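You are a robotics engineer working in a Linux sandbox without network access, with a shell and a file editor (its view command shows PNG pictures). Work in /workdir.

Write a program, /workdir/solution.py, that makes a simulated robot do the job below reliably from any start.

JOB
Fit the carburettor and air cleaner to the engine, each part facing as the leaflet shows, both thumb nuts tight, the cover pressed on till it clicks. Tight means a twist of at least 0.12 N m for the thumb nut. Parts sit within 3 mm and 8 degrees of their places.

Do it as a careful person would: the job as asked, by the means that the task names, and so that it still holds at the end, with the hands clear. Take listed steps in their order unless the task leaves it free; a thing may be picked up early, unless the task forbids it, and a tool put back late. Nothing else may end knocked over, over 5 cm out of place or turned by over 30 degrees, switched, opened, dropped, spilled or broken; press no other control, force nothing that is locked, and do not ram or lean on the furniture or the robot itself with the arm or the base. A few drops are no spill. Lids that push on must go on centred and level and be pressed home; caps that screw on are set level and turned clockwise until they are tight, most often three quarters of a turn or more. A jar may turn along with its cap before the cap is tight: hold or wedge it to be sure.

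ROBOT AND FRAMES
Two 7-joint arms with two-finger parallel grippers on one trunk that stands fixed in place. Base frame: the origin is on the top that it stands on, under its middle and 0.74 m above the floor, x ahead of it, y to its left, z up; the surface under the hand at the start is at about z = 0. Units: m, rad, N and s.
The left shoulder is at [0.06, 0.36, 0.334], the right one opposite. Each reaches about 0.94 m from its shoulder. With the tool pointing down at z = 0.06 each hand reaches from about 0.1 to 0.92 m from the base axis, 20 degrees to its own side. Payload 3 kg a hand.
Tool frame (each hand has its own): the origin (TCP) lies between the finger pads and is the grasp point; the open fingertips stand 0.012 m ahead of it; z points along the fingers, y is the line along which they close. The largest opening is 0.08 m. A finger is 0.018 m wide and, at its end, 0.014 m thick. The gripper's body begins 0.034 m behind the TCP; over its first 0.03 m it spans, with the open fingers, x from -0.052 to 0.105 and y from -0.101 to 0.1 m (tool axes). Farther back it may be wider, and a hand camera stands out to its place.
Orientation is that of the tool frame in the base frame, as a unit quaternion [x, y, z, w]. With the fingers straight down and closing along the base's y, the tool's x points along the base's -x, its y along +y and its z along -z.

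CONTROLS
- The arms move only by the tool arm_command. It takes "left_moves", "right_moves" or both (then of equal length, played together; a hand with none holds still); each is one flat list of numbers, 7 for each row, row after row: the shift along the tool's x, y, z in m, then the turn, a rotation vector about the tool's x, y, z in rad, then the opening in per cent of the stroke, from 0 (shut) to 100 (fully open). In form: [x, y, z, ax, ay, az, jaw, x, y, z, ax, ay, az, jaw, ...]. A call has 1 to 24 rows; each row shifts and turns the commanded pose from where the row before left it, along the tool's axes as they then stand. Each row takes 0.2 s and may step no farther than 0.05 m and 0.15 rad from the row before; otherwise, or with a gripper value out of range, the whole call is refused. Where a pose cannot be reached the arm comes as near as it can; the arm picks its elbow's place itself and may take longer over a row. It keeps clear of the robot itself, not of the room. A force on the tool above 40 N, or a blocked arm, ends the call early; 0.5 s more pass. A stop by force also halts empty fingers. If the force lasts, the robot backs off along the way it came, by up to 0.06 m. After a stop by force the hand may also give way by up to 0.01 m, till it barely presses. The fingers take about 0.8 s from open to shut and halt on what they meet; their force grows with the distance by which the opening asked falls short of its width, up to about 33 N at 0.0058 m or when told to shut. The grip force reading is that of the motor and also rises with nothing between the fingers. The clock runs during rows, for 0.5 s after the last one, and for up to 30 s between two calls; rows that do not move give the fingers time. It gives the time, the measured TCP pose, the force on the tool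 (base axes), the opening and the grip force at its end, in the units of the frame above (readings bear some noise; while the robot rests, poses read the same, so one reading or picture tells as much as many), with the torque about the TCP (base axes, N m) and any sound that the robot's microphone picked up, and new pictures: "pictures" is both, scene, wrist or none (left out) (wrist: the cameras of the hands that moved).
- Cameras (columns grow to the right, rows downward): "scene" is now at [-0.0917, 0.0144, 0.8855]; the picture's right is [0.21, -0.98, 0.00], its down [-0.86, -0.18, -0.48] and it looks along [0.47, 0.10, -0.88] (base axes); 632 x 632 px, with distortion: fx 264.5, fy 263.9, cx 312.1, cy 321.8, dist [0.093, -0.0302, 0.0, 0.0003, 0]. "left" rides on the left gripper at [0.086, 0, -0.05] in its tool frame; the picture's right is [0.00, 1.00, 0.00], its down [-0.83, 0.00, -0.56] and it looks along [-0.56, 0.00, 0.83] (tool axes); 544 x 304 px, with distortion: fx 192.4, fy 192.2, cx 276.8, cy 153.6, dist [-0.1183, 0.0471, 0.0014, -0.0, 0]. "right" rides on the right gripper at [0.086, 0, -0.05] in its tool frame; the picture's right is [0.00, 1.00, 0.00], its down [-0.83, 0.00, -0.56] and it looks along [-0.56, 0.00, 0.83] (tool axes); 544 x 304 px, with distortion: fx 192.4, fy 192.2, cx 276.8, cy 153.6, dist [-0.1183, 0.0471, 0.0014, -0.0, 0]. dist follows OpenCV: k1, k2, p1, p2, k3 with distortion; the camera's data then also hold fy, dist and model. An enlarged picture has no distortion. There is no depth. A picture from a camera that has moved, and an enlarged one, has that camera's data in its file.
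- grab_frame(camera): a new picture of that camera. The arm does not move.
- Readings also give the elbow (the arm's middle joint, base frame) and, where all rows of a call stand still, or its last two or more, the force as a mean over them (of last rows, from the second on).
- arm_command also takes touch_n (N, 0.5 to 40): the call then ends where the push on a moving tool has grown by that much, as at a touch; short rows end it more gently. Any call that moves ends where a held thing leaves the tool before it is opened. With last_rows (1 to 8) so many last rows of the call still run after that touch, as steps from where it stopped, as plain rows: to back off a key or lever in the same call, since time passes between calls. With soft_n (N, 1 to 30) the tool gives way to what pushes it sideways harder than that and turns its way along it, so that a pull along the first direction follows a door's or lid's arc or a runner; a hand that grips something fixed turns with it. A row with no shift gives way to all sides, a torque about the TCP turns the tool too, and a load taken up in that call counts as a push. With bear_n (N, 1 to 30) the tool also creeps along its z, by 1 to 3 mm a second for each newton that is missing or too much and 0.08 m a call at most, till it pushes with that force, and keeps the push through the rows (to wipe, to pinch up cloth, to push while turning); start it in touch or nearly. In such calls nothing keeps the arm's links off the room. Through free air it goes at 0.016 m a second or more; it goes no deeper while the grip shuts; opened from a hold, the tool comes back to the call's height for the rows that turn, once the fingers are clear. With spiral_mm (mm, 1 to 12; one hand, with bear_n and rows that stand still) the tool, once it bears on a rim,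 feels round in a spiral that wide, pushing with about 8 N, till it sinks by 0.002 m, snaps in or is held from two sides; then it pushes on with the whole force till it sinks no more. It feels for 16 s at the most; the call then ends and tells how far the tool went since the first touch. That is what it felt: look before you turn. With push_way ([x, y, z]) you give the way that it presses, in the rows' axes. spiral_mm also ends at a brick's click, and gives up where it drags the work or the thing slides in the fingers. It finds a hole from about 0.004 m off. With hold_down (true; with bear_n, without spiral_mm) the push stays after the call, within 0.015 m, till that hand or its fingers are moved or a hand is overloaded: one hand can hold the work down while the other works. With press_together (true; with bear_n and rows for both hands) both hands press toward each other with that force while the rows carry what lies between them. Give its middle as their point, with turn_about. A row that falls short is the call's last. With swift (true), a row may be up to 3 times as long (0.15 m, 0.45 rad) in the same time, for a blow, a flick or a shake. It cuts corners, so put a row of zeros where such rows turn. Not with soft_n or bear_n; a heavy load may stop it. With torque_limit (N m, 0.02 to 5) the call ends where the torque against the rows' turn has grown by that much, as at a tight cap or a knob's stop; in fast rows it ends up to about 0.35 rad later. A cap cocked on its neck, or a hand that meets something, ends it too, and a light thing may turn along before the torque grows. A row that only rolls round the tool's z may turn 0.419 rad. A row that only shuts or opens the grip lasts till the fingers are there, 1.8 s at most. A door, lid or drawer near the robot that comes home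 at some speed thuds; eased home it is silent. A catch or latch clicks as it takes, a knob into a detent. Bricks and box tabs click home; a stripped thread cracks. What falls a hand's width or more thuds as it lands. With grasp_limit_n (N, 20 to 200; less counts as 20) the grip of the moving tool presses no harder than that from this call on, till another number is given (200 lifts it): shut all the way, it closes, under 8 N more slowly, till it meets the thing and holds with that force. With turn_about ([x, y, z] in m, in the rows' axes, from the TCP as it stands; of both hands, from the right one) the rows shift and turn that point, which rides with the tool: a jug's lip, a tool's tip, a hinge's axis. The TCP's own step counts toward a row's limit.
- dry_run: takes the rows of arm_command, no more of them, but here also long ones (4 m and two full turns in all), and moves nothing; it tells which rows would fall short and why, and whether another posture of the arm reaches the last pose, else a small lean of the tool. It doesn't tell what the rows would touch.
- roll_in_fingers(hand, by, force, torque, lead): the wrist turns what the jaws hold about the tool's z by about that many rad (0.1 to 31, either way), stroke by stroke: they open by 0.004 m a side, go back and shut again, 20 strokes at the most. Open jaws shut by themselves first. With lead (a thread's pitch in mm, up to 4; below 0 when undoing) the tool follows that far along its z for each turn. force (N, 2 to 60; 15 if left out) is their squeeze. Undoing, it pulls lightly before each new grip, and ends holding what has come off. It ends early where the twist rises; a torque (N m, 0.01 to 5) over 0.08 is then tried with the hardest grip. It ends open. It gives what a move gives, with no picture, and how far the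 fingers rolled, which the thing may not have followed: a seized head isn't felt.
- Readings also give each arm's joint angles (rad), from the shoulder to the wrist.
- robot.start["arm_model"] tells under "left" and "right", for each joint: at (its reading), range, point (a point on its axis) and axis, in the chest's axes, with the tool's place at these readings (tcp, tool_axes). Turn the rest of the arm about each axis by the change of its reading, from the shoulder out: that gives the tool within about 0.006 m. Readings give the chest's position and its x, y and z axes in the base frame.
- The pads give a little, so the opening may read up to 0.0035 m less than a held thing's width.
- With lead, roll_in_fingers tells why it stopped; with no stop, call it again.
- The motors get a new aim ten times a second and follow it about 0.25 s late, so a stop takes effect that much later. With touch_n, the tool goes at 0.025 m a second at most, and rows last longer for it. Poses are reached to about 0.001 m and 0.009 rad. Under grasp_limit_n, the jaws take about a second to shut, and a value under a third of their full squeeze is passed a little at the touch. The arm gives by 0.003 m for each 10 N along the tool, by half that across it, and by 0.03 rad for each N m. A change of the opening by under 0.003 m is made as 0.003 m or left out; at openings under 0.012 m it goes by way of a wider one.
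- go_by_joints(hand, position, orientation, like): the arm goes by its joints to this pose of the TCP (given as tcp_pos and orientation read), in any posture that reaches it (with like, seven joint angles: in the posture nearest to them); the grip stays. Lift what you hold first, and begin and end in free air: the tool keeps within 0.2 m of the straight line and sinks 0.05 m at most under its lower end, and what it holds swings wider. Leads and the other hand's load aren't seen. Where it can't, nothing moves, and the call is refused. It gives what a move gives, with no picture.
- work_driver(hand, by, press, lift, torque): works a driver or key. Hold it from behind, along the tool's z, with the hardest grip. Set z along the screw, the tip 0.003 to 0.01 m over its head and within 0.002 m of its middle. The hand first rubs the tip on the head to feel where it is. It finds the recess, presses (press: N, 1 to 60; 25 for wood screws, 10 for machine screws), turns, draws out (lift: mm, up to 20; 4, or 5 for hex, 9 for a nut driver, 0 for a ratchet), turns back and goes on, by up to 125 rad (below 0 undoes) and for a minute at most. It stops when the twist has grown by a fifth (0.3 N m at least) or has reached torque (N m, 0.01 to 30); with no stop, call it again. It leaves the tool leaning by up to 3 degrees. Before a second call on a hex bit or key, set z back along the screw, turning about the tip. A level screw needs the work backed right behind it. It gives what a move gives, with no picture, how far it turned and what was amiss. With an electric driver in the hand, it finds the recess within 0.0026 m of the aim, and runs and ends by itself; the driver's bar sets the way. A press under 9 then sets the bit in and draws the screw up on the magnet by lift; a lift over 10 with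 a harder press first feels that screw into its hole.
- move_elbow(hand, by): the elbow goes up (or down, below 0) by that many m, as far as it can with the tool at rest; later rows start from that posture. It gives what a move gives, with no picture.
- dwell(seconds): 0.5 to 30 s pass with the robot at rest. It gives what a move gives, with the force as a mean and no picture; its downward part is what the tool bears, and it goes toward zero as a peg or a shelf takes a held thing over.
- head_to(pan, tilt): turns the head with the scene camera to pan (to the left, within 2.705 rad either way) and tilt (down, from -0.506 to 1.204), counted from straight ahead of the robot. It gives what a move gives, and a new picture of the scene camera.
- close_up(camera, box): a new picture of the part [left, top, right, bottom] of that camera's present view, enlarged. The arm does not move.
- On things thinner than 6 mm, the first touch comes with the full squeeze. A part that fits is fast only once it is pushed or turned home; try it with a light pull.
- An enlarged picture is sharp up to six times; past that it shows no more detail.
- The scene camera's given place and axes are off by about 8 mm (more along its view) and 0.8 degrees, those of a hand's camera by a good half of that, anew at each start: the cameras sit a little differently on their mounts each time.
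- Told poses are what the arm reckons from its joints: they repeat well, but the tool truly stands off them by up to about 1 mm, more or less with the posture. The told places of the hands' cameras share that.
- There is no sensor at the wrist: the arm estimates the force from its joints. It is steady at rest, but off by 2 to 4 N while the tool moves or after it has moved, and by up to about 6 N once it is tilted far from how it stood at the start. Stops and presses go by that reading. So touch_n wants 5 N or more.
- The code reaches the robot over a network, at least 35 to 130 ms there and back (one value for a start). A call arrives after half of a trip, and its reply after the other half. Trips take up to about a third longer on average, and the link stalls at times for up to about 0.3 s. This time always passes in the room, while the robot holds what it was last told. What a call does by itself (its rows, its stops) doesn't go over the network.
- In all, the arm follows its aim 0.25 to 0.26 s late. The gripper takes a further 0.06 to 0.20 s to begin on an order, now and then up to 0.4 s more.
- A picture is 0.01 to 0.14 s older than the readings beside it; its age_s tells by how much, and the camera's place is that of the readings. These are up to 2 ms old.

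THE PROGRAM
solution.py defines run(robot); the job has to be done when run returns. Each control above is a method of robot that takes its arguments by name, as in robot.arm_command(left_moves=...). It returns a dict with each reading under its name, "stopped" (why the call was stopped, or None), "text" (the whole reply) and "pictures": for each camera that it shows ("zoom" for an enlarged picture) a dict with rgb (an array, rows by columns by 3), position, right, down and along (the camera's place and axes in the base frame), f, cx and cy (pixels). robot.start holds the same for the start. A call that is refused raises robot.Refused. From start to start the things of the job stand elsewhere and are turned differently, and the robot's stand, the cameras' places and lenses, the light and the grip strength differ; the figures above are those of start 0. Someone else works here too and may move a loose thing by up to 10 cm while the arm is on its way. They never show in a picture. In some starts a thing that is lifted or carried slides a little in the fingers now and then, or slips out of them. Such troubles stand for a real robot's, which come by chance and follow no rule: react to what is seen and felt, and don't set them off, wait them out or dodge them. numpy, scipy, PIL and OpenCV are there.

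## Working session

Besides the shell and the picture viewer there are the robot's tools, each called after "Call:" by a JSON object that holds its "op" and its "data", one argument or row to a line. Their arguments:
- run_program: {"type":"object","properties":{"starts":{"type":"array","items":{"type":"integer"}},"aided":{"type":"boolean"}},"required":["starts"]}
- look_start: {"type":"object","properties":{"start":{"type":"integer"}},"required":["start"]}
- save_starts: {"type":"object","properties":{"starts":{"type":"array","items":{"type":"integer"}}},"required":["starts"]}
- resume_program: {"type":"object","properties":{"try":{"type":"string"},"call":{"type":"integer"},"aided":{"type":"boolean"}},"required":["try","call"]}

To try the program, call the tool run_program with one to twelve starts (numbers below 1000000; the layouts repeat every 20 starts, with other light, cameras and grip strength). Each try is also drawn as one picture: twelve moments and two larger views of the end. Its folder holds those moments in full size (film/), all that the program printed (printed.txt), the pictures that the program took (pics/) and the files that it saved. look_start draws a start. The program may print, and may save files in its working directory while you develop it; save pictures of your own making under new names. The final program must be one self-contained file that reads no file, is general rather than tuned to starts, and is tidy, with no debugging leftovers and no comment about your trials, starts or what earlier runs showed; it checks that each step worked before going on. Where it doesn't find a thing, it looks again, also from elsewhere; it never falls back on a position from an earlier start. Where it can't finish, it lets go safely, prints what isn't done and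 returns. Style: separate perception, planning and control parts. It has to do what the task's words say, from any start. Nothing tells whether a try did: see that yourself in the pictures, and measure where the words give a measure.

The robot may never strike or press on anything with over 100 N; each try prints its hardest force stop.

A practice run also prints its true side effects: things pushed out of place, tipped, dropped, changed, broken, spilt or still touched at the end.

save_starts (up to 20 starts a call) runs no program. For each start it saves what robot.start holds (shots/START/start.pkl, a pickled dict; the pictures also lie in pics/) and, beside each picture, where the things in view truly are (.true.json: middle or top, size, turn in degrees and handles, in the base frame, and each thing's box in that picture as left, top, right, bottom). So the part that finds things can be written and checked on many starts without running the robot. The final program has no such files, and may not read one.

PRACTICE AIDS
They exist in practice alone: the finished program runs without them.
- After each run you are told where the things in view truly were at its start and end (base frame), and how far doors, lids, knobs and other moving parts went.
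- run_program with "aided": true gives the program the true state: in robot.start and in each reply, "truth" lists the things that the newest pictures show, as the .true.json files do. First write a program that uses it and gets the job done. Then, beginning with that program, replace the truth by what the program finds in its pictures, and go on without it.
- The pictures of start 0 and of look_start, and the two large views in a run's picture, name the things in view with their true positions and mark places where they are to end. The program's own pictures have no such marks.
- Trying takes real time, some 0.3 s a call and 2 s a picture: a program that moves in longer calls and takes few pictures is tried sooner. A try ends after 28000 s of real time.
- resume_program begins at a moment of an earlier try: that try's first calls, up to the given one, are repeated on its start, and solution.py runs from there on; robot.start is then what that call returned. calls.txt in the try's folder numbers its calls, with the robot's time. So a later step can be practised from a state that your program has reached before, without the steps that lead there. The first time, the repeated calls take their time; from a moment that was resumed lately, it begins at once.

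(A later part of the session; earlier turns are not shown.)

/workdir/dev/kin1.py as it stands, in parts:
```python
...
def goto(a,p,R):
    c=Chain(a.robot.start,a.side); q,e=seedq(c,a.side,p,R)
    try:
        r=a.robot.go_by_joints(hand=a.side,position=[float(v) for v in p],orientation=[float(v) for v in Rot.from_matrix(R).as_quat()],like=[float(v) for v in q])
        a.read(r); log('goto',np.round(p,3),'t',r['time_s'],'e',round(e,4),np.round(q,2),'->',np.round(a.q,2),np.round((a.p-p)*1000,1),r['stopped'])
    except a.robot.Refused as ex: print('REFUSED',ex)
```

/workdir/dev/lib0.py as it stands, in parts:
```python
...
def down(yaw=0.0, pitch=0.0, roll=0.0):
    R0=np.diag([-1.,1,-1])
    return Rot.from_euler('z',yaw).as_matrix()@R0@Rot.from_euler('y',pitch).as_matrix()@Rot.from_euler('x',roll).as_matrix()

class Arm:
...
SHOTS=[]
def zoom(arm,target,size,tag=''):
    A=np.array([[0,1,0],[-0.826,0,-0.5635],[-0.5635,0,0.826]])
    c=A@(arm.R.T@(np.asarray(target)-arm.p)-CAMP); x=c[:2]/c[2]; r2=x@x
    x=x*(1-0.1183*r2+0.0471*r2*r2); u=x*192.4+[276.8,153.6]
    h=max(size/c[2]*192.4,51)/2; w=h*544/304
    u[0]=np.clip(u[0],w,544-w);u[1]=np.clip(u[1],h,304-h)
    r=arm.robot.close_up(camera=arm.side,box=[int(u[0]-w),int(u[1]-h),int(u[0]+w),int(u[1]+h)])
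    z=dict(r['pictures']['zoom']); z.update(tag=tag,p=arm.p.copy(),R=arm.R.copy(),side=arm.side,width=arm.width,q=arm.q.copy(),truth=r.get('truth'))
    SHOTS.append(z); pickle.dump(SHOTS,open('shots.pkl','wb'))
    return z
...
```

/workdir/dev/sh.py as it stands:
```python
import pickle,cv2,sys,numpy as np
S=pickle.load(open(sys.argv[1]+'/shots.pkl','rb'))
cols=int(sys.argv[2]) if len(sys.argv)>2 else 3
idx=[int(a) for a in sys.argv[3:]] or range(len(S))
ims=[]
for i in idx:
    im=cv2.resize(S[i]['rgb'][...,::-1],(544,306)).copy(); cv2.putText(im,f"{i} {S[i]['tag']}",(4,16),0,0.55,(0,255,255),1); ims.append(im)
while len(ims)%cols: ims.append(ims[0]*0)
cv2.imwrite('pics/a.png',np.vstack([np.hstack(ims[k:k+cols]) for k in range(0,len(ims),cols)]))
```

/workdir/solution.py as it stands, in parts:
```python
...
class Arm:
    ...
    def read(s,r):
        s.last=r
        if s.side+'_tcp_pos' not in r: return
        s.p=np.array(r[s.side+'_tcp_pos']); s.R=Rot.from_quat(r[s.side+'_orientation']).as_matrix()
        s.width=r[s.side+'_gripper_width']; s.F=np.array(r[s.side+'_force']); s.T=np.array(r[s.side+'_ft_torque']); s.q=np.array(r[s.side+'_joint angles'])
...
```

```bash
cd /workdir; for r in 007 008 009 010 011 012 013 014; do d=$(ls -d runs/${r}_*); echo $d; stat -c '%y %n' $d/* | sort | cut -c12-19,36- | tr '\n' ';'; echo; done; ls -la --time-style=full-iso runs/014_start19/pics | sed -n '4,6p;$p'; nproc; uptime
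```

```text
runs/007_start19
00:00:00 runs/007_start19/calls.txt;00:00:00 runs/007_start19/film.png;10:56:53 runs/007_start19/solution.py;11:02:48 runs/007_start19/pics;11:02:48 runs/007_start19/shots.pkl;11:02:58 runs/007_start19/log.txt;11:02:58 runs/007_start19/printed.txt;11:05:38 runs/007_start19/film;
runs/008_start19
00:00:00 runs/008_start19/calls.txt;00:00:00 runs/008_start19/film.png;12:22:47 runs/008_start19/solution.py;12:28:29 runs/008_start19/pics;12:28:29 runs/008_start19/shots.pkl;12:28:37 runs/008_start19/log.txt;12:28:37 runs/008_start19/printed.txt;12:28:52 runs/008_start19/film;
runs/009_start19
00:00:00 runs/009_start19/calls.txt;00:00:00 runs/009_start19/film.png;12:29:24 runs/009_start19/solution.py;12:29:25 runs/009_start19/printed.txt;12:31:44 runs/009_start19/pics;12:31:44 runs/009_start19/log.txt;12:31:44 runs/009_start19/shots.pkl;12:34:38 runs/009_start19/film;
runs/010_start19
00:00:00 runs/010_start19/calls.txt;00:00:00 runs/010_start19/film.png;12:36:52 runs/010_start19/solution.py;12:36:52 runs/010_start19/printed.txt;13:06:46 runs/010_start19/pics;13:06:46 runs/010_start19/log.txt;13:06:46 runs/010_start19/shots.pkl;13:06:59 runs/010_start19/film;
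runs/011_start19
00:00:00 runs/011_start19/calls.txt;00:00:00 runs/011_start19/film.png;13:07:51 runs/011_start19/solution.py;13:07:51 runs/011_start19/printed.txt;13:41:57 runs/011_start19/pics;13:41:57 runs/011_start19/log.txt;13:43:49 runs/011_start19/film;
runs/012_start19
00:00:00 runs/012_start19/calls.txt;00:00:00 runs/012_start19/film.png;13:47:53 runs/012_start19/solution.py;13:47:53 runs/012_start19/printed.txt;14:18:34 runs/012_start19/pics;14:18:34 runs/012_start19/log.txt;14:18:48 runs/012_start19/film;
runs/013_start19
00:00:00 runs/013_start19/calls.txt;00:00:00 runs/013_start19/film.png;14:19:38 runs/013_start19/solution.py;14:19:38 runs/013_start19/printed.txt;15:23:29 runs/013_start19/pics;15:23:29 runs/013_start19/log.txt;15:26:02 runs/013_start19/film;
runs/014_start19
00:00:00 runs/014_start19/calls.txt;00:00:00 runs/014_start19/film.png;17:32:27 runs/014_start19/solution.py;17:32:27 runs/014_start19/printed.txt;18:42:13 runs/014_start19/pics;18:42:19 runs/014_start19/log.txt;18:42:36 runs/014_start19/film;
-rw-r--r-- 1 agent agent    201 1970-01-01 00:00:00.000000000 +0000 190_zoom.json
-rw-r--r-- 1 agent agent 194305 1970-01-01 00:00:00.000000000 +0000 190_zoom.png
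-rw-r--r-- 1 agent agent    198 1970-01-01 00:00:00.000000000 +0000 196_zoom.json
-rw-r--r-- 1 agent agent 200548 1970-01-01 00:00:00.000000000 +0000 389_zoom.png
2
 18:42:54 up  9:12,  0 users,  load average: 0.00, 0.00, 0.00
```

```bash
cd /workdir
for d in runs/00[1-6]*; do echo $d $(stat -c '%y' $d/solution.py | cut -c12-19) $(stat -c '%y' $d/printed.txt | cut -c12-19) $(stat -c '%y' $d/pics | cut -c12-19) $(stat -c '%y' $d/film | cut -c12-19) $(tail -1 $d/calls.txt); done; python3 - <<'E'
import os,glob
d='runs/014_start19'
print(open(d+'/calls.txt').read().split('\n')[145:175])
E
```

```text
runs/002_start0 10:22:29 10:22:35 10:22:35 10:22:40 8 1.2 s close_up
runs/003_start1 10:24:45 10:25:57 10:25:57 10:26:04 81 84.4 s close_up
runs/004_start6 10:29:02 10:30:25 10:30:26 10:30:34 64 93.5 s close_up
runs/005_start12 10:33:28 10:35:01 10:35:01 10:35:08 86 110.2 s dry_run
runs/005_start3 10:33:27 10:34:55 10:34:55 10:35:02 86 102.4 s dry_run
runs/005_start7 10:33:28 10:34:56 10:34:55 10:35:02 86 100.4 s dry_run
runs/006_start3 10:38:25 10:38:58 10:40:56 10:41:04 82 114.1 s arm_command
['146 433.9 s roll_in_fingers', '147 434.9 s dwell', '148 436.3 s arm_command', '149 437.9 s arm_command', '150 438.6 s arm_command', '151 440.6 s arm_command', '152 443.5 s arm_command', '153 443.6 s close_up', '154 445.2 s arm_command', '155 446.0 s arm_command', '156 446.8 s arm_command', '157 448.9 s arm_command', '158 451.9 s arm_command', '159 451.9 s close_up', '160 453.5 s arm_command', '161 455.9 s arm_command', '162 456.6 s arm_command', '163 458.8 s arm_command', '164 461.8 s arm_command', '165 461.8 s close_up', '166 463.4 s arm_command', '167 465.8 s arm_command', '168 466.6 s arm_command', '169 469.0 s arm_command', '170 471.9 s arm_command', '171 472.0 s close_up', '172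 473.5 s arm_command', '173 474.3 s arm_command', '174 475.1 s arm_command', '175 477.2 s arm_command']
```

```bash
cd /workdir && cat dev/meas.py | head -60; python3 - <<'E'
import pickle,numpy as np
S=pickle.load(open('runs/009_start19/shots.pkl','rb'))
z=S[0]; print({k:(v if not hasattr(v,'shape') or v.size<10 else v.shape) for k,v in z.items() if k!='truth'}); print(z['truth'][0])
for n in (0,1,5,13):
    s=pickle.load(open(f'shots/{n}/start.pkl','rb'))
    print(n,s['left_tcp_pos'],s['left_orientation'],s['right_tcp_pos'],s['right_orientation'],s['head pan, tilt'],s['chest position'],s['left_joint angles'])
print(s.keys()); print({k:v for k,v in s['pictures']['left'].items() if k!='rgb'}); print(s['arm_model']['left'])
E
```

```text
import numpy as np, cv2, pickle
from scipy.spatial.transform import Rotation as Rot
from scipy.ndimage import map_coordinates
np.set_printoptions(precision=2,suppress=True,linewidth=160)
def cam(z,c):
    A=np.c_[z['right'],z['down'],z['along']]; u,_,v=np.linalg.svd(A); A=u@v
    return z['position']+A@c[:3], A@Rot.from_rotvec(c[3:]).as_matrix()
def proj(z,c,X):
    p,A=cam(z,c); x=(X-p)@A; return x[:,:2]/x[:,2:]*z['f']+[z['cx'],z['cy']]
def back(z,c,uv,h):
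    p,A=cam(z,c); d=np.c_[(np.atleast_2d(uv)-[z['cx'],z['cy']])/z['f'],np.ones(len(np.atleast_2d(uv)))]@A.T
    return p+d*((h-p[2])/d[:,2:])
def circ(r,z,x=0,y=0,n=48):
    a=np.arange(n)*2*np.pi/n
    return np.c_[x+r*np.cos(a),y+r*np.sin(a),0*a+z],np.c_[-np.sin(a),np.cos(a),0*a]
def line(a,b,n=12):
    a=np.array(a,float);b=np.array(b,float);t=(np.arange(n)+.5)/n
    return a+t[:,None]*(b-a),np.tile((b-a)/np.linalg.norm(b-a),(n,1))
def loz(R,r,s,z):
    a0=np.arccos((R-r)/s); P=[];T=[]
    for sx in(1,-1):
        for sy in(1,-1):
            S=np.array([sx,sy,1])
            a=np.linspace(0.1,a0,6); P.append(np.c_[s+r*np.cos(a),r*np.sin(a),0*a+z]*S);T.append(np.c_[-np.sin(a),np.cos(a),0*a]*S)
            a=np.linspace(a0,np.pi/2-0.06,5); P.append(np.c_[R*np.cos(a),R*np.sin(a),0*a+z]*S);T.append(np.c_[-np.sin(a),np.cos(a),0*a]*S)
            p,t=line([s+r*np.cos(a0),r*np.sin(a0),z],[R*np.cos(a0),R*np.sin(a0),z],10);P.append(p*S);T.append(t*S)
    return np.vstack(P),np.vstack(T)
def rrect(a,b,r,z,cx=0,cy=0):
    L=[line([-a+r,s*b,z],[a-r,s*b,z],16) for s in(1,-1)]+[line([s*a,-b+r,z],[s*a,b-r,z],12) for s in(1,-1)]
    for sx in(1,-1):
        for sy in(1,-1):
            t=np.linspace(.3,1.27,4);S=np.array([sx,sy,1]);L.append((np.c_[a-r+r*np.cos(t),b-r+r*np.sin(t),0*t+z]*S,np.c_[-np.sin(t),np.cos(t),0*t]*S))
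    return np.vstack([l[0] for l in L])+[cx,cy,0],np.vstack([l[1] for l in L])
def world(curves,pose):
    R=Rot.from_rotvec([pose[3],pose[4],0]).as_matrix()@Rot.from_euler('z',pose[5]).as_matrix()
    return np.vstack([c[0] for c in curves])@R.T*1e-3+pose[:3],np.vstack([c[1] for c in curves])@R.T
def search(z,uv,n,rng):
    if 'g' not in z: z['g']=cv2.GaussianBlur(np.sqrt(z['rgb'].astype(np.float32)),(0,0),1.0)
    s=np.arange(-rng-1,rng+1.01,.5); q=uv[:,None]+s[None,:,None]*n[:,None]
    v=cv2.remap(z['g'],q[...,0].astype('f4'),q[...,1].astype('f4'),cv2.INTER_LINEAR)
    g=np.linalg.norm(v[:,2:]-v[:,:-2],axis=2); s=s[1:-1]
    k=np.argmax((g*np.exp(-.5*(s/rng)**2))[:,1:-1],1)+1; i=np.arange(len(k)); a,b,c=g[i,k-1],g[i,k],g[i,k+1]
    off=s[k]+.25*np.clip((a-c)/np.minimum(a-2*b+c,-1e-6),-1,1)
    H,W=z['rgb'].shape[:2]; ok=(b>=a)&(b>=c)&(b>.08)&(uv[:,0]>rng+2)&(uv[:,0]<W-rng-2)&(uv[:,1]>rng+2)&(uv[:,1]<H-rng-2)
    return uv+off[:,None]*n,ok
def fit(groups,x,free,ranges,verbose=True):
    "groups: list of (views, model(x), posekey, camkey); x dict of arrays"
    keys=[(k,i) for k in free for i in free[k]]
    def pts(x):
        o=[]
        for vs,m,pk,ck in groups:
            X,T=world(m(x),x[pk])
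            for z in vs: o.append((z,proj(z,x[ck],X),proj(z,x[ck],X+1e-4*T)))
        return o
    for rng in ranges:
        obs=[]
        for z,uv,u2 in pts(x):
            t=u2-uv;t/=np.linalg.norm(t,axis=1)[:,None];n=t[:,::-1]*[1,-1]; obs.append((n,*search(z,uv,n,rng)))
        def res(x): return np.concatenate([((uv-e)*n).sum(1)[ok] for (z,uv,_),(n,e,ok) in zip(pts(x),obs)])
        r=res(x);J=[]
{'position': array([ 0.3505, -0.346 ,  0.107 ]), 'right': array([0.0015, 1.    , 0.0068]), 'down': array([ 0.8256, -0.0051,  0.5642]), 'along': array([ 0.5642,  0.0047, -0.8256]), 'f': 292.5, 'cx': 273.2, 'cy': 106.6, 'age_s': 0.04, 'rgb': (307, 544, 3), 'tag': 'base-pre', 'p': array([ 0.437 , -0.3449,  0.0567]), 'R': array([[-9.99998e-01, -5.99994e-06,  1.99998e-03],
       [ 5.99994e-06,  9.99982e-01,  5.99994e-03],
       [-1.99998e-03,  5.99994e-03, -9.99980e-01]]), 'side': 'right', 'width': 0.075, 'q': array([0.033, 0.195, 0.009, 2.775, 0.03 , 0.168, 0.012])}
{'name': 'intake gasket', 'centre': [0.375, -0.15, 0.118], 'size': [0.062, 0.038, 0.002], 'yaw': -90.0, 'tilt': 0, 'foot_top_z': [0.117, 0.119]}
0 [0.4525, 0.4963, 0.3817] [0.0, 1.0, 0.0, 0.0] [0.5919, 0.035, 0.3411] [0.0, 1.0, 0.0, 0.0] [0.208, 1.075] [-0.0, 0.0, 0.3338] [-0.314, -0.438, -0.017, 2.391, -0.009, 1.189, -0.328]
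1 [0.4199, 0.3943, 0.4024] [0.0, 1.0, 0.0, 0.0] [0.5596, -0.0407, 0.3714] [0.0, 1.0, 0.0, 0.0] [0.065, 1.1] [0.0001, -0.0001, 0.3338] [-0.047, -0.627, -0.038, 2.482, -0.024, 1.286, -0.073]
5 [0.6006, 0.1172, 0.3909] [0.002, 1.0, 0.0, 0.001] [0.5575, -0.3364, 0.3649] [0.0, 1.0, 0.0, 0.0] [-0.251, 1.075] [0.0001, 0.0001, 0.3339] [0.347, 0.101, 0.079, 1.789, -0.009, 1.251, 0.426]
13 [0.4173, 0.327, 0.3763] [0.0, 1.0, 0.0, 0.0] [0.5432, -0.0821, 0.3578] [0.0, 1.0, 0.0, 0.0] [-0.012, 1.042] [-0.0, 0.0, 0.334] [0.101, -0.627, -0.007, 2.548, -0.005, 1.218, 0.096]
dict_keys(['stopped', 'text', 'time_s', 'left_tcp_pos', 'left_orientation', 'left_force', 'left_ft_torque', 'left_gripper_width', 'left_grip_force', 'left_joint angles', 'left_elbow', 'right_tcp_pos', 'right_orientation', 'right_force', 'right_ft_torque', 'right_gripper_width', 'right_grip_force', 'right_joint angles', 'right_elbow', 'chest position', 'chest axes', 'head pan, tilt', 'pictures', 'arm_model'])
{'position': array([0.3316, 0.3266, 0.4269]), 'right': array([0.001 , 1.    , 0.0027]), 'down': array([ 0.8269, -0.0024,  0.5623]), 'along': array([ 0.5623,  0.0016, -0.8269]), 'f': 192.4, 'cx': 276.8, 'cy': 153.6, 'fy': 192.2, 'dist': array([-0.1183,  0.0471,  0.0014, -0.    ,  0.    ]), 'model': 'radial', 'age_s': 0.03}
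{'at': [0.10053, -0.6257, -0.00716, 2.54888, -0.00454, 1.21824, 0.09687], 'range': [[-2.86234, 2.86234], [-1.72788, 1.72788], [-2.86234, 2.86234], [0.10472, 3.03687], [-2.86234, 2.86234], [-0.57596, 3.12414], [-3.64774, 2.07694]], 'point': [[0.06, 0.36, 0.0], [0.06, 0.36, 0.0], [-0.1242, 0.3786, 0.2562], [-0.0576, 0.3725, 0.3045], [0.3295, 0.3354, 0.2494], [0.3295, 0.3354, 0.2494], [0.4172, 0.3269, 0.1424]], 'axis': [[0.0, 0.0, -1.0], [0.1004, 0.9949, 0.0], [0.5828, -0.0588, -0.8105], [0.0947, 0.9955, -0.0042], [-0.9342, 0.0903, 0.3451], [0.0962, 0.9954, 0.0], [-0.0002, 0.0, 1.0]], 'slides': [False, False, False, False, False, False, False], 'tcp': [0.4172, 0.3269, 0.0424], 'tool_axes': [[-1.0, -0.0004, -0.0002], [-0.0004, 1.0, 0.0], [0.0002, 0.0, -1.0]]}
```

```bash
cd /workdir && cat > dev/e4.py <<'E'
def tile(arm,box,tag):
    r=arm.robot.close_up(camera=arm.side,box=[int(v) for v in box])
    z=dict(r['pictures']['zoom']); z.update(tag=tag,p=arm.p.copy(),R=arm.R.copy(),side=arm.side,width=arm.width,q=arm.q.copy(),truth=r.get('truth')); SHOTS.append(z); return z
def scene(robot,tag,box):
    r=robot.close_up(camera='scene',box=box); z=dict(r['pictures']['zoom']); z.update(tag=tag,side='scene',truth=r.get('truth')); SHOTS.append(z); return z
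def run(robot):
    A={s:Arm(robot,s) for s in('left','right')}
    y0=[t for t in robot.start['truth'] if 'board' in t['name']][0]['centre'][1]
    scene(robot,'scene0',[156,180,476,500])
    things={}
    for s,sg in(('left',1),('right',-1)):
        a=A[s]; goto(a,[0.364,y0+sg*0.24,0.424],down(0,0.35))
    for s,sg in(('left',1),('right',-1)):
        a=A[s]; z=tile(a,[0,0,544,304],'full')
        for t in z['truth']: things[(t['name'],round(t['centre'][0],2),round(t['centre'][1],2))]=t
        for i in(0,1):
            for j in(0,1): tile(a,[110+i*155,25+j*98,110+i*155+180,25+j*98+101],'tile')
    for s,sg in(('left',1),('right',-1)):
        a=A[s]; o=A['right' if sg>0 else 'left']
        goto(o,[0.3,-sg*0.68,0.4],down(-sg*0.9))
        for k,t in sorted(things.items(),key=lambda kv:-sg*kv[1]['centre'][1]):
            c=np.array(t['centre'])
            if 'yaw' not in t or 'board' in k[0] or 'leaflet' in k[0] or (c[1]-y0)*sg<-0.01: continue
            d=c[:2]-[0.06,sg*0.36]; az=np.arctan2(d[1],d[0]); r=max(np.linalg.norm(d)+0.03,0.29)
            R=down(az,0.35); goto(a,[0.06+r*np.cos(az),sg*0.36+r*np.sin(az),0.25],R)
            zoom(a,c,0.24,'wide '+k[0]); zoom(a,c,max(t['size'][:2])*1.25,'near '+k[0])
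    goto(A['right'],[0.3,-0.68,0.4],down(-0.9))
    z=scene(robot,'scene1',[156,180,476,500])
    pickle.dump(SHOTS,open('shots.pkl','wb'))
E
cat dev/lib0.py dev/kin1.py dev/e4.py | sed "s/SHOTS.append(z); pickle.dump(SHOTS,open('shots.pkl','wb'))/SHOTS.append(z)/" > solution.py
```

```text
(no output)
```

Call:
{"op": "run_program", "data": {
  "starts": [20,21,22,23,24,25,26,27,28,29,30,31],
  "aided": true
}}

```text
start 20: the program ran to its end; ended at 42 s after 56 calls; force stops 0; side effects: none; picture: runs/015_start20/film.png
truly, at the start (base frame, m): intake gasket middle [0.29, 0.325, 0.02], turned -90.0 degrees; baffle plate middle [0.299, 0.515, 0.031], turned -90.0 degrees; intake gasket middle [0.37, 0.325, 0.02], turned -90.0 degrees; new carburettor middle [0.456, 0.409, 0.027], turned 158.0 degrees; filter base middle [0.437, -0.045, 0.017], turned -90.0 degrees; pleated element middle [0.458, -0.244, 0.026], turned -144.0 degrees; pre-filter sleeve middle [0.288, -0.04, 0.025], turned -90.0 degrees; thumb nut middle [0.206, 0.206, 0.008], turned -90.0 degrees; thumb nut middle [0.185, 0.012, 0.009], turned -80.0 degrees; filter cover middle [0.224, -0.217, 0.035], turned 141.0 degrees; intake leaflet middle [0.643, 0.186, 0.133], turned -89.0 degrees; short engine middle [0.375, 0.155, 0.09], turned -90.0 degrees; towel middle [0.338, 0.704, 0.022], its own corners [[0.307, 0.786, 0.003], [0.23, 0.709, 0.008], [0.449, 0.648, 0.003], [0.395, 0.774, 0.021]], 25% lying open; intake kit board middle [0.375, 0.15, 0.01], turned -90.0 degrees
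truly, at the end (base frame, m): intake gasket middle [0.29, 0.325, 0.02], turned -90.0 degrees; baffle plate middle [0.299, 0.515, 0.031], turned -90.0 degrees; intake gasket middle [0.37, 0.325, 0.02], turned -90.0 degrees; new carburettor middle [0.456, 0.409, 0.027], turned 158.0 degrees; filter base middle [0.437, -0.045, 0.017], turned -90.0 degrees; pleated element middle [0.458, -0.244, 0.026], turned -144.0 degrees; pre-filter sleeve middle [0.288, -0.04, 0.025], turned -90.0 degrees; thumb nut middle [0.206, 0.206, 0.008], turned -90.0 degrees; thumb nut middle [0.185, 0.012, 0.009], turned -80.0 degrees; filter cover middle [0.224, -0.217, 0.035], turned 141.0 degrees; towel middle [0.338, 0.704, 0.022], its own corners [[0.307, 0.786, 0.003], [0.23, 0.709, 0.008], [0.449, 0.648, 0.003], [0.395, 0.774, 0.021]], 25% lying open

start 21: the program ran to its end; ended at 44 s after 56 calls; force stops 0; side effects: none; picture: runs/015_start21/film.png
truly, at the start (base frame, m): intake gasket middle [0.29, 0.225, 0.02], turned -90.0 degrees; insulator block middle [0.211, 0.436, 0.014], turned -43.0 degrees; baffle plate middle [0.299, 0.415, 0.031], turned -90.0 degrees; intake gasket middle [0.37, 0.225, 0.02], turned -90.0 degrees; new carburettor middle [0.455, 0.32, 0.027], turned -156.0 degrees; filter base middle [0.437, -0.145, 0.017], turned -90.0 degrees; pleated element middle [0.516, -0.302, 0.026], turned -96.0 degrees; pre-filter sleeve middle [0.288, -0.14, 0.025], turned -90.0 degrees; thumb nut middle [0.382, 0.365, 0.019], turned 5.0 degrees; thumb nut middle [0.185, 0.073, 0.009], turned 144.0 degrees; filter cover middle [0.271, -0.307, 0.038], turned -143.0 degrees; intake leaflet middle [0.645, 0.05, 0.133], turned -90.0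 degrees; short engine middle [0.375, 0.055, 0.09], turned -90.0 degrees; intake kit board middle [0.375, 0.05, 0.01], turned -90.0 degrees; towel middle [0.338, 0.604, 0.022], its own corners [[0.307, 0.686, 0.003], [0.23, 0.609, 0.008], [0.449, 0.548, 0.003], [0.395, 0.674, 0.021]], 25% lying open
truly, at the end (base frame, m): intake gasket middle [0.29, 0.225, 0.02], turned -90.0 degrees; baffle plate middle [0.299, 0.415, 0.031], turned -90.0 degrees; intake gasket middle [0.37, 0.225, 0.02], turned -90.0 degrees; new carburettor middle [0.455, 0.32, 0.027], turned -156.0 degrees; filter base middle [0.437, -0.145, 0.017], turned -90.0 degrees; pleated element middle [0.516, -0.302, 0.026], turned -96.0 degrees; pre-filter sleeve middle [0.288, -0.14, 0.025], turned -90.0 degrees; thumb nut middle [0.382, 0.365, 0.019], turned 5.0 degrees; thumb nut middle [0.185, 0.073, 0.009], turned 144.0 degrees; filter cover middle [0.271, -0.307, 0.038], turned -143.0 degrees; towel middle [0.338, 0.604, 0.022], its own corners [[0.307, 0.686, 0.003], [0.23, 0.609, 0.008], [0.449, 0.548, 0.003], [0.395, 0.674, 0.021]], 25% lying open

start 22: the program ran to its end; ended at 36 s after 56 calls; force stops 0; side effects: none; picture: runs/015_start22/film.png
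truly, at the start (base frame, m): intake gasket middle [0.29, 0.225, 0.02], turned -90.0 degrees; insulator block middle [0.217, 0.388, 0.015], turned 115.0 degrees; baffle plate middle [0.299, 0.415, 0.031], turned -90.0 degrees; intake gasket middle [0.37, 0.225, 0.02], turned -90.0 degrees; new carburettor middle [0.428, 0.365, 0.027], turned 95.0 degrees; filter base middle [0.437, -0.145, 0.017], turned -90.0 degrees; pleated element middle [0.462, -0.328, 0.026], turned 109.0 degrees; pre-filter sleeve middle [0.233, -0.131, 0.025], turned 93.0 degrees; thumb nut middle [0.286, 0.106, 0.019], turned -172.0 degrees; thumb nut middle [0.229, -0.039, 0.019], turned -91.0 degrees; filter cover middle [0.254, -0.317, 0.037], turned 65.0 degrees; intake leaflet middle [0.648, 0.048, 0.133], turned -92.0 degrees; short engine middle [0.375, 0.055, 0.09], turned -90.0 degrees; intake kit board middle [0.375, 0.05, 0.01], turned -90.0 degrees
truly, at the end (base frame, m): intake gasket middle [0.29, 0.225, 0.02], turned -90.0 degrees; insulator block middle [0.217, 0.388, 0.015], turned 115.0 degrees; baffle plate middle [0.299, 0.415, 0.031], turned -90.0 degrees; intake gasket middle [0.37, 0.225, 0.02], turned -90.0 degrees; new carburettor middle [0.428, 0.365, 0.027], turned 95.0 degrees; filter base middle [0.437, -0.145, 0.017], turned -90.0 degrees; pleated element middle [0.462, -0.328, 0.026], turned 109.0 degrees; pre-filter sleeve middle [0.233, -0.131, 0.025], turned 93.0 degrees; thumb nut middle [0.286, 0.106, 0.019], turned -172.0 degrees; thumb nut middle [0.229, -0.039, 0.019], turned -91.0 degrees; filter cover middle [0.254, -0.317, 0.037], turned 65.0 degrees; towel middle [0.338, 0.604, 0.022], its own corners [[0.307, 0.686, 0.003], [0.23, 0.609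, 0.008], [0.449, 0.548, 0.003], [0.395, 0.674, 0.021]], 25% lying open

start 23: the program ran to its end; ended at 37 s after 56 calls; force stops 0; side effects: none; picture: runs/015_start23/film.png
truly, at the start (base frame, m): intake gasket middle [0.29, 0.225, 0.02], turned -90.0 degrees; insulator block middle [0.195, 0.28, 0.013], turned -2.0 degrees; baffle plate middle [0.299, 0.415, 0.031], turned -90.0 degrees; intake gasket middle [0.37, 0.225, 0.02], turned -90.0 degrees; new carburettor middle [0.421, 0.385, 0.027], turned 103.0 degrees; filter base middle [0.437, -0.145, 0.017], turned -90.0 degrees; pleated element middle [0.466, -0.354, 0.026], turned 103.0 degrees; pre-filter sleeve middle [0.288, -0.14, 0.025], turned -90.0 degrees; thumb nut middle [0.262, 0.11, 0.019], turned -90.0 degrees; thumb nut middle [0.201, -0.115, 0.009], turned -100.0 degrees; filter cover middle [0.295, -0.314, 0.038], turned -165.0 degrees; intake leaflet middle [0.646, 0.049, 0.133], turned -89.0 degrees; short engine middle [0.375, 0.055, 0.09], turned -90.0 degrees; intake kit board middle [0.375, 0.05, 0.01], turned -90.0 degrees
truly, at the end (base frame, m): intake gasket middle [0.29, 0.225, 0.02], turned -90.0 degrees; insulator block middle [0.195, 0.28, 0.013], turned -2.0 degrees; baffle plate middle [0.299, 0.415, 0.031], turned -90.0 degrees; intake gasket middle [0.37, 0.225, 0.02], turned -90.0 degrees; new carburettor middle [0.421, 0.385, 0.027], turned 103.0 degrees; filter base middle [0.437, -0.145, 0.017], turned -90.0 degrees; pleated element middle [0.466, -0.354, 0.026], turned 103.0 degrees; pre-filter sleeve middle [0.288, -0.14, 0.025], turned -90.0 degrees; thumb nut middle [0.262, 0.11, 0.019], turned -90.0 degrees; thumb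 nut middle [0.201, -0.115, 0.009], turned -100.0 degrees; filter cover middle [0.295, -0.314, 0.038], turned -165.0 degrees; towel middle [0.338, 0.604, 0.022], its own corners [[0.307, 0.686, 0.003], [0.23, 0.609, 0.008], [0.449, 0.548, 0.003], [0.395, 0.674, 0.021]], 25% lying open

start 24: the program crashed; ended at 0 s after 0 calls; force stops 0; side effects: none; picture: runs/015_start24/film.png
truly, at the start (base frame, m): intake gasket middle [0.29, 0.125, 0.02], turned -90.0 degrees; insulator block middle [0.22, 0.259, 0.016], turned -110.0 degrees; baffle plate middle [0.299, 0.315, 0.031], turned -90.0 degrees; intake gasket middle [0.37, 0.125, 0.02], turned -90.0 degrees; new carburettor middle [0.441, 0.238, 0.027], turned 149.0 degrees; filter base middle [0.437, -0.245, 0.017], turned -90.0 degrees; pleated element middle [0.471, -0.375, 0.026], turned 74.0 degrees; pre-filter sleeve middle [0.288, -0.24, 0.025], turned -90.0 degrees; thumb nut middle [0.33, 0.256, 0.019], turned 81.0 degrees; thumb nut middle [0.174, -0.205, 0.009], turned -173.0 degrees; filter cover middle [0.259, -0.398, 0.038], turned -136.0 degrees; intake leaflet middle [0.643, -0.029, 0.133], turned -91.0 degrees
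truly, at the end (base frame, m): intake gasket middle [0.29, 0.125, 0.02], turned -90.0 degrees; insulator block middle [0.22, 0.259, 0.016], turned -110.0 degrees; baffle plate middle [0.299, 0.315, 0.031], turned -90.0 degrees; intake gasket middle [0.37, 0.125, 0.02], turned -90.0 degrees; new carburettor middle [0.441, 0.238, 0.027], turned 149.0 degrees; filter base middle [0.437, -0.245, 0.017], turned -90.0 degrees; pleated element middle [0.471, -0.375, 0.026], turned 74.0 degrees; pre-filter sleeve middle [0.288, -0.24, 0.025], turned -90.0 degrees; thumb nut middle [0.33, 0.256, 0.019], turned 81.0 degrees; thumb nut middle [0.174, -0.205, 0.009], turned -173.0 degrees; filter cover middle [0.259, -0.398, 0.038], turned -136.0 degrees; intake leaflet middle [0.643, -0.029, 0.133], turned -91.0 degrees
Traceback (most recent call last):
  File "solution.py", line 111, in run
    y0=[t for t in robot.start['truth'] if 'board' in t['name']][0]['centre'][1]
       ~~~~~~~~~~~~~~~~~~~~~~~~~~~~~~~~~~~~~~~~~~~~~~~~~~~~~~~~~^^^
IndexError: list index out of range

start 25: the program ran to its end; ended at 39 s after 56 calls; force stops 0; side effects: none; picture: runs/015_start25/film.png
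truly, at the start (base frame, m): intake gasket middle [0.29, 0.075, 0.02], turned -90.0 degrees; insulator block middle [0.22, 0.06, 0.017], turned -25.0 degrees; baffle plate middle [0.299, 0.265, 0.031], turned -90.0 degrees; intake gasket middle [0.37, 0.075, 0.02], turned -90.0 degrees; new carburettor middle [0.38, 0.163, 0.027], turned 158.0 degrees; filter base middle [0.437, -0.295, 0.017], turned -90.0 degrees; pleated element middle [0.5, -0.462, 0.026], turned -45.0 degrees; pre-filter sleeve middle [0.288, -0.29, 0.025], turned -90.0 degrees; thumb nut middle [0.256, -0.016, 0.019], turned 81.0 degrees; thumb nut middle [0.207, -0.146, 0.009], turned -154.0 degrees; filter cover middle [0.255, -0.476, 0.036], turned 25.0 degrees; intake leaflet middle [0.644, -0.018, 0.133], turned -90.0 degrees; short engine middle [0.375, -0.095, 0.09], turned -90.0 degrees; intake kit board middle [0.375, -0.1, 0.01], turned -90.0 degrees
truly, at the end (base frame, m): intake gasket middle [0.29, 0.075, 0.02], turned -90.0 degrees; insulator block middle [0.22, 0.06, 0.017], turned -25.0 degrees; baffle plate middle [0.299, 0.265, 0.031], turned -90.0 degrees; intake gasket middle [0.37, 0.075, 0.02], turned -90.0 degrees; new carburettor middle [0.38, 0.163, 0.027], turned 158.0 degrees; filter base middle [0.437, -0.295, 0.017], turned -90.0 degrees; pleated element middle [0.5, -0.462, 0.026], turned -45.0 degrees; pre-filter sleeve middle [0.288, -0.29, 0.025], turned -90.0 degrees; thumb nut middle [0.256, -0.016, 0.019], turned 81.0 degrees; thumb nut middle [0.207, -0.146, 0.009], turned -154.0 degrees; filter cover middle [0.255, -0.476, 0.036], turned 25.0 degrees; towel middle [0.338, 0.454, 0.022], its own corners [[0.307, 0.536, 0.003], [0.23, 0.459, 0.008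], [0.449, 0.398, 0.003], [0.395, 0.524, 0.021]], 25% lying open

start 26: the program ran to its end; ended at 41 s after 56 calls; force stops 0; side effects: none; picture: runs/015_start26/film.png
truly, at the start (base frame, m): intake gasket middle [0.29, 0.225, 0.02], turned -90.0 degrees; insulator block middle [0.168, 0.203, 0.008], turned 176.0 degrees; baffle plate middle [0.299, 0.415, 0.031], turned -90.0 degrees; intake gasket middle [0.37, 0.225, 0.02], turned -90.0 degrees; new carburettor middle [0.461, 0.392, 0.027], turned -107.0 degrees; filter base middle [0.437, -0.145, 0.017], turned -90.0 degrees; pleated element middle [0.503, -0.282, 0.026], turned 12.0 degrees; pre-filter sleeve middle [0.288, -0.14, 0.025], turned -90.0 degrees; thumb nut middle [0.442, 0.271, 0.019], turned 10.0 degrees; thumb nut middle [0.18, 0.026, 0.009], turned 162.0 degrees; filter cover middle [0.27, -0.319, 0.038], turned -19.0 degrees; intake leaflet middle [0.652, 0.042, 0.133], turned -89.0 degrees; short engine middle [0.375, 0.055, 0.09], turned -90.0 degrees; intake kit board middle [0.375, 0.05, 0.01], turned -90.0 degrees; towel middle [0.338, 0.604, 0.022], its own corners [[0.307, 0.686, 0.003], [0.23, 0.609, 0.008], [0.449, 0.548, 0.003], [0.395, 0.674, 0.021]], 25% lying open
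truly, at the end (base frame, m): intake gasket middle [0.29, 0.225, 0.02], turned -90.0 degrees; insulator block middle [0.168, 0.203, 0.008], turned 176.0 degrees; baffle plate middle [0.299, 0.415, 0.031], turned -90.0 degrees; intake gasket middle [0.37, 0.225, 0.02], turned -90.0 degrees; new carburettor middle [0.461, 0.392, 0.027], turned -107.0 degrees; filter base middle [0.437, -0.145, 0.017], turned -90.0 degrees; pleated element middle [0.503, -0.282, 0.026], turned 12.0 degrees; pre-filter sleeve middle [0.288, -0.14, 0.025], turned -90.0 degrees; thumb nut middle [0.442, 0.271, 0.019], turned 10.0 degrees; thumb nut middle [0.18, 0.026, 0.009], turned 162.0 degrees; filter cover middle [0.27, -0.319, 0.038], turned -19.0 degrees; towel middle [0.338, 0.604, 0.022], its own corners [[0.307, 0.686, 0.003], [0.23, 0.609, 0.008], [0.449, 0.548, 0.003], [0.395, 0.674, 0.021]], 25% lying open

start 27: the program crashed; ended at 0 s after 0 calls; force stops 0; side effects: none; picture: runs/015_start27/film.png
truly, at the start (base frame, m): intake gasket middle [0.29, 0.125, 0.02], turned -90.0 degrees; insulator block middle [0.21, 0.156, 0.014], turned 140.0 degrees; baffle plate middle [0.299, 0.315, 0.031], turned -90.0 degrees; intake gasket middle [0.37, 0.125, 0.02], turned -90.0 degrees; new carburettor middle [0.395, 0.346, 0.027], turned 25.0 degrees; filter base middle [0.437, -0.245, 0.017], turned -90.0 degrees; pleated element middle [0.489, -0.398, 0.026], turned 141.0 degrees; pre-filter sleeve middle [0.288, -0.24, 0.025], turned -90.0 degrees; thumb nut middle [0.33, 0.222, 0.019], turned -81.0 degrees; thumb nut middle [0.26, -0.151, 0.019], turned 40.0 degrees; filter cover middle [0.299, -0.407, 0.038], turned 83.0 degrees; intake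 leaflet middle [0.646, -0.044, 0.133], turned -88.0 degrees
truly, at the end (base frame, m): intake gasket middle [0.29, 0.125, 0.02], turned -90.0 degrees; insulator block middle [0.21, 0.156, 0.014], turned 140.0 degrees; baffle plate middle [0.299, 0.315, 0.031], turned -90.0 degrees; intake gasket middle [0.37, 0.125, 0.02], turned -90.0 degrees; new carburettor middle [0.395, 0.346, 0.027], turned 25.0 degrees; filter base middle [0.437, -0.245, 0.017], turned -90.0 degrees; pleated element middle [0.489, -0.398, 0.026], turned 141.0 degrees; pre-filter sleeve middle [0.288, -0.24, 0.025], turned -90.0 degrees; thumb nut middle [0.33, 0.222, 0.019], turned -81.0 degrees; thumb nut middle [0.26, -0.151, 0.019], turned 40.0 degrees; filter cover middle [0.299, -0.407, 0.038], turned 83.0 degrees; intake leaflet middle [0.646, -0.044, 0.133], turned -88.0 degrees
Traceback (most recent call last):
  File "solution.py", line 111, in run
    y0=[t for t in robot.start['truth'] if 'board' in t['name']][0]['centre'][1]
       ~~~~~~~~~~~~~~~~~~~~~~~~~~~~~~~~~~~~~~~~~~~~~~~~~~~~~~~~~^^^
IndexError: list index out of range

start 28: the program ran to its end; ended at 36 s after 56 calls; force stops 0; side effects: none; picture: runs/015_start28/film.png
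truly, at the start (base frame, m): intake gasket middle [0.29, 0.225, 0.02], turned -90.0 degrees; insulator block middle [0.212, 0.394, 0.015], turned 47.0 degrees; baffle plate middle [0.299, 0.415, 0.031], turned -90.0 degrees; intake gasket middle [0.37, 0.225, 0.02], turned -90.0 degrees; new carburettor middle [0.475, 0.379, 0.027], turned 83.0 degrees; filter base middle [0.437, -0.145, 0.017], turned -90.0 degrees; pleated element middle [0.509, -0.349, 0.024], turned 54.0 degrees; pre-filter sleeve middle [0.288, -0.14, 0.025], turned -90.0 degrees; thumb nut middle [0.41, 0.362, 0.019], turned -158.0 degrees; thumb nut middle [0.208, 0.064, 0.009], turned 29.0 degrees; filter cover middle [0.257, -0.322, 0.037], turned 150.0 degrees; intake leaflet middle [0.641, 0.075, 0.133], turned -91.0 degrees; short engine middle [0.375, 0.055, 0.09], turned -90.0 degrees; towel middle [0.338, 0.604, 0.022], its own corners [[0.307, 0.686, 0.003], [0.23, 0.609, 0.008], [0.449, 0.548, 0.003], [0.395, 0.674, 0.021]], 25% lying open; intake kit board middle [0.375, 0.05, 0.01], turned -90.0 degrees
truly, at the end (base frame, m): intake gasket middle [0.29, 0.225, 0.02], turned -90.0 degrees; insulator block middle [0.212, 0.394, 0.015], turned 47.0 degrees; baffle plate middle [0.299, 0.415, 0.031], turned -90.0 degrees; intake gasket middle [0.37, 0.225, 0.02], turned -90.0 degrees; new carburettor middle [0.475, 0.379, 0.027], turned 83.0 degrees; filter base middle [0.437, -0.145, 0.017], turned -90.0 degrees; pleated element middle [0.509, -0.349, 0.024], turned 54.0 degrees; pre-filter sleeve middle [0.288, -0.14, 0.025], turned -90.0 degrees; thumb nut middle [0.41, 0.362, 0.019], turned -158.0 degrees; thumb nut middle [0.208, 0.064, 0.009], turned 29.0 degrees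; filter cover middle [0.257, -0.322, 0.037], turned 150.0 degrees; towel middle [0.338, 0.604, 0.022], its own corners [[0.307, 0.686, 0.003], [0.23, 0.609, 0.008], [0.449, 0.548, 0.003], [0.395, 0.674, 0.021]], 25% lying open

start 29: the program ran to its end; ended at 37 s after 56 calls; force stops 0; side effects: none; picture: runs/015_start29/film.png
truly, at the start (base frame, m): intake gasket middle [0.29, 0.225, 0.02], turned -90.0 degrees; insulator block middle [0.214, 0.257, 0.015], turned -21.0 degrees; baffle plate middle [0.299, 0.415, 0.031], turned -90.0 degrees; intake gasket middle [0.37, 0.225, 0.02], turned -90.0 degrees; new carburettor middle [0.48, 0.317, 0.027], turned 7.0 degrees; filter base middle [0.437, -0.145, 0.017], turned -90.0 degrees; pleated element middle [0.521, -0.345, 0.023], turned -138.0 degrees; pre-filter sleeve middle [0.288, -0.14, 0.025], turned -90.0 degrees; thumb nut middle [0.234, 0.151, 0.019], turned -140.0 degrees; filter cover middle [0.236, -0.322, 0.036], turned -93.0 degrees; intake leaflet middle [0.648, 0.045, 0.133], turned -90.0 degrees; short engine middle [0.375, 0.055, 0.09], turned -90.0 degrees; intake kit board middle [0.375, 0.05, 0.01], turned -90.0 degrees
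truly, at the end (base frame, m): intake gasket middle [0.29, 0.225, 0.02], turned -90.0 degrees; insulator block middle [0.214, 0.257, 0.015], turned -21.0 degrees; baffle plate middle [0.299, 0.415, 0.031], turned -90.0 degrees; intake gasket middle [0.37, 0.225, 0.02], turned -90.0 degrees; new carburettor middle [0.48, 0.317, 0.027], turned 7.0 degrees; filter base middle [0.437, -0.145, 0.017], turned -90.0 degrees; pleated element middle [0.521, -0.345, 0.023], turned -138.0 degrees; pre-filter sleeve middle [0.288, -0.14, 0.025], turned -90.0 degrees; thumb nut middle [0.234, 0.151, 0.019], turned -140.0 degrees; thumb nut middle [0.205, 0.017, 0.009], turned 17.0 degrees; filter cover middle [0.236, -0.322, 0.036], turned -93.0 degrees; towel middle [0.338, 0.604, 0.022], its own corners [[0.307, 0.686, 0.003], [0.23, 0.609, 0.008], [0.449, 0.548, 0.003], [0.395, 0.674, 0.021]], 25% lying open

start 30: the program ran to its end; ended at 41 s after 56 calls; force stops 0; side effects: none; picture: runs/015_start30/film.png
truly, at the start (base frame, m): intake gasket middle [0.29, 0.325, 0.02], turned -90.0 degrees; baffle plate middle [0.299, 0.515, 0.031], turned -90.0 degrees; intake gasket middle [0.37, 0.325, 0.02], turned -90.0 degrees; new carburettor middle [0.444, 0.398, 0.027], turned 71.0 degrees; filter base middle [0.457, -0.045, 0.017], turned 1.0 degrees; pleated element middle [0.457, -0.217, 0.026], turned -147.0 degrees; pre-filter sleeve middle [0.288, -0.04, 0.025], turned -90.0 degrees; thumb nut middle [0.272, 0.252, 0.019], turned -76.0 degrees; thumb nut middle [0.27, 0.16, 0.019], turned -115.0 degrees; filter cover middle [0.195, -0.211, 0.034], turned 136.0 degrees; short engine middle [0.375, 0.155, 0.09], turned -90.0 degrees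; intake leaflet middle [0.645, 0.227, 0.133], turned -90.0 degrees; intake kit board middle [0.375, 0.15, 0.01], turned -90.0 degrees; towel middle [0.338, 0.704, 0.022], its own corners [[0.307, 0.786, 0.003], [0.23, 0.709, 0.008], [0.449, 0.648, 0.003], [0.395, 0.774, 0.021]], 25% lying open
truly, at the end (base frame, m): intake gasket middle [0.29, 0.325, 0.02], turned -90.0 degrees; baffle plate middle [0.299, 0.515, 0.031], turned -90.0 degrees; intake gasket middle [0.37, 0.325, 0.02], turned -90.0 degrees; new carburettor middle [0.444, 0.398, 0.027], turned 71.0 degrees; filter base middle [0.457, -0.045, 0.017], turned 1.0 degrees; pleated element middle [0.457, -0.217, 0.026], turned -147.0 degrees; pre-filter sleeve middle [0.288, -0.04, 0.025], turned -90.0 degrees; thumb nut middle [0.272, 0.252, 0.019], turned -76.0 degrees; thumb nut middle [0.27, 0.16, 0.019], turned -115.0 degrees; filter cover middle [0.195, -0.211, 0.034], turned 136.0 degrees; towel middle [0.338, 0.704, 0.022], its own corners [[0.307, 0.786, 0.003], [0.23, 0.709, 0.008], [0.449, 0.648, 0.003], [0.395, 0.774, 0.021]], 25% lying open

start 31: the program crashed; ended at 0 s after 0 calls; force stops 0; side effects: none; picture: runs/015_start31/film.png
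truly, at the start (base frame, m): intake gasket middle [0.29, 0.225, 0.02], turned -90.0 degrees; insulator block middle [0.207, 0.229, 0.014], turned -132.0 degrees; baffle plate middle [0.299, 0.415, 0.031], turned -90.0 degrees; intake gasket middle [0.37, 0.225, 0.02], turned -90.0 degrees; new carburettor middle [0.427, 0.33, 0.027], turned -124.0 degrees; filter base middle [0.437, -0.145, 0.017], turned -90.0 degrees; pleated element middle [0.505, -0.339, 0.025], turned -142.0 degrees; pre-filter sleeve middle [0.288, -0.14, 0.025], turned -90.0 degrees; thumb nut middle [0.318, 0.314, 0.019], turned 118.0 degrees; thumb nut middle [0.175, -0.044, 0.009], turned -179.0 degrees; filter cover middle [0.301, -0.329, 0.038], turned -102.0 degrees; intake leaflet middle [0.648, 0.04, 0.133], turned -91.0 degrees; short engine middle [0.375, 0.055, 0.09], turned -90.0 degrees; towel middle [0.338, 0.604, 0.022], its own corners [[0.307, 0.686, 0.003], [0.23, 0.609, 0.008], [0.449, 0.548, 0.003], [0.395, 0.674, 0.021]], 25% lying open
truly, at the end (base frame, m): intake gasket middle [0.29, 0.225, 0.02], turned -90.0 degrees; insulator block middle [0.207, 0.229, 0.014], turned -132.0 degrees; baffle plate middle [0.299, 0.415, 0.031], turned -90.0 degrees; intake gasket middle [0.37, 0.225, 0.02], turned -90.0 degrees; new carburettor middle [0.427, 0.33, 0.027], turned -124.0 degrees; filter base middle [0.437, -0.145, 0.017], turned -90.0 degrees; pleated element middle [0.505, -0.339, 0.025], turned -142.0 degrees; pre-filter sleeve middle [0.288, -0.14, 0.025], turned -90.0 degrees; thumb nut middle [0.318, 0.314, 0.019], turned 118.0 degrees; thumb nut middle [0.175, -0.044, 0.009], turned -179.0 degrees; filter cover middle [0.301, -0.329, 0.038], turned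 -102.0 degrees; intake leaflet middle [0.648, 0.04, 0.133], turned -91.0 degrees; short engine middle [0.375, 0.055, 0.09], turned -90.0 degrees; towel middle [0.338, 0.604, 0.022], its own corners [[0.307, 0.686, 0.003], [0.23, 0.609, 0.008], [0.449, 0.548, 0.003], [0.395, 0.674, 0.021]], 25% lying open
Traceback (most recent call last):
  File "solution.py", line 111, in run
    y0=[t for t in robot.start['truth'] if 'board' in t['name']][0]['centre'][1]
       ~~~~~~~~~~~~~~~~~~~~~~~~~~~~~~~~~~~~~~~~~~~~~~~~~~~~~~~~~^^^
IndexError: list index out of range
```

```bash
cd /workdir; ls -d runs/015*; df -h . | tail -1; du -sh runs
```

```text
runs/015_start20
runs/015_start21
runs/015_start22
runs/015_start23
runs/015_start24
runs/015_start25
runs/015_start26
runs/015_start27
runs/015_start28
runs/015_start29
runs/015_start30
runs/015_start31
/dev/vda        252G  2.0G   80G   3% /
536M	runs
```

```bash
cd /workdir
python3 - <<'E'
import pickle,cv2,numpy as np
ims=[]
for n in (20,21,22,23,25,26,28,29,30):
    S=pickle.load(open(f'runs/015_start{n}/shots.pkl','rb'))
    f=[z for z in S if z['tag']=='full']
    sc=[z for z in S if z['tag']=='scene0'][0]
    ims.append(np.hstack([cv2.resize(f[0]['rgb'],(356,200)),cv2.resize(f[1]['rgb'],(356,200)),cv2.resize(sc['rgb'],(200,200))]))
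ims.append(ims[0]*0)
cv2.imwrite('pics/a.png',np.hstack([np.vstack(ims[:5]),np.vstack(ims[5:])])[...,::-1])
E
```

```text
(no output)
```

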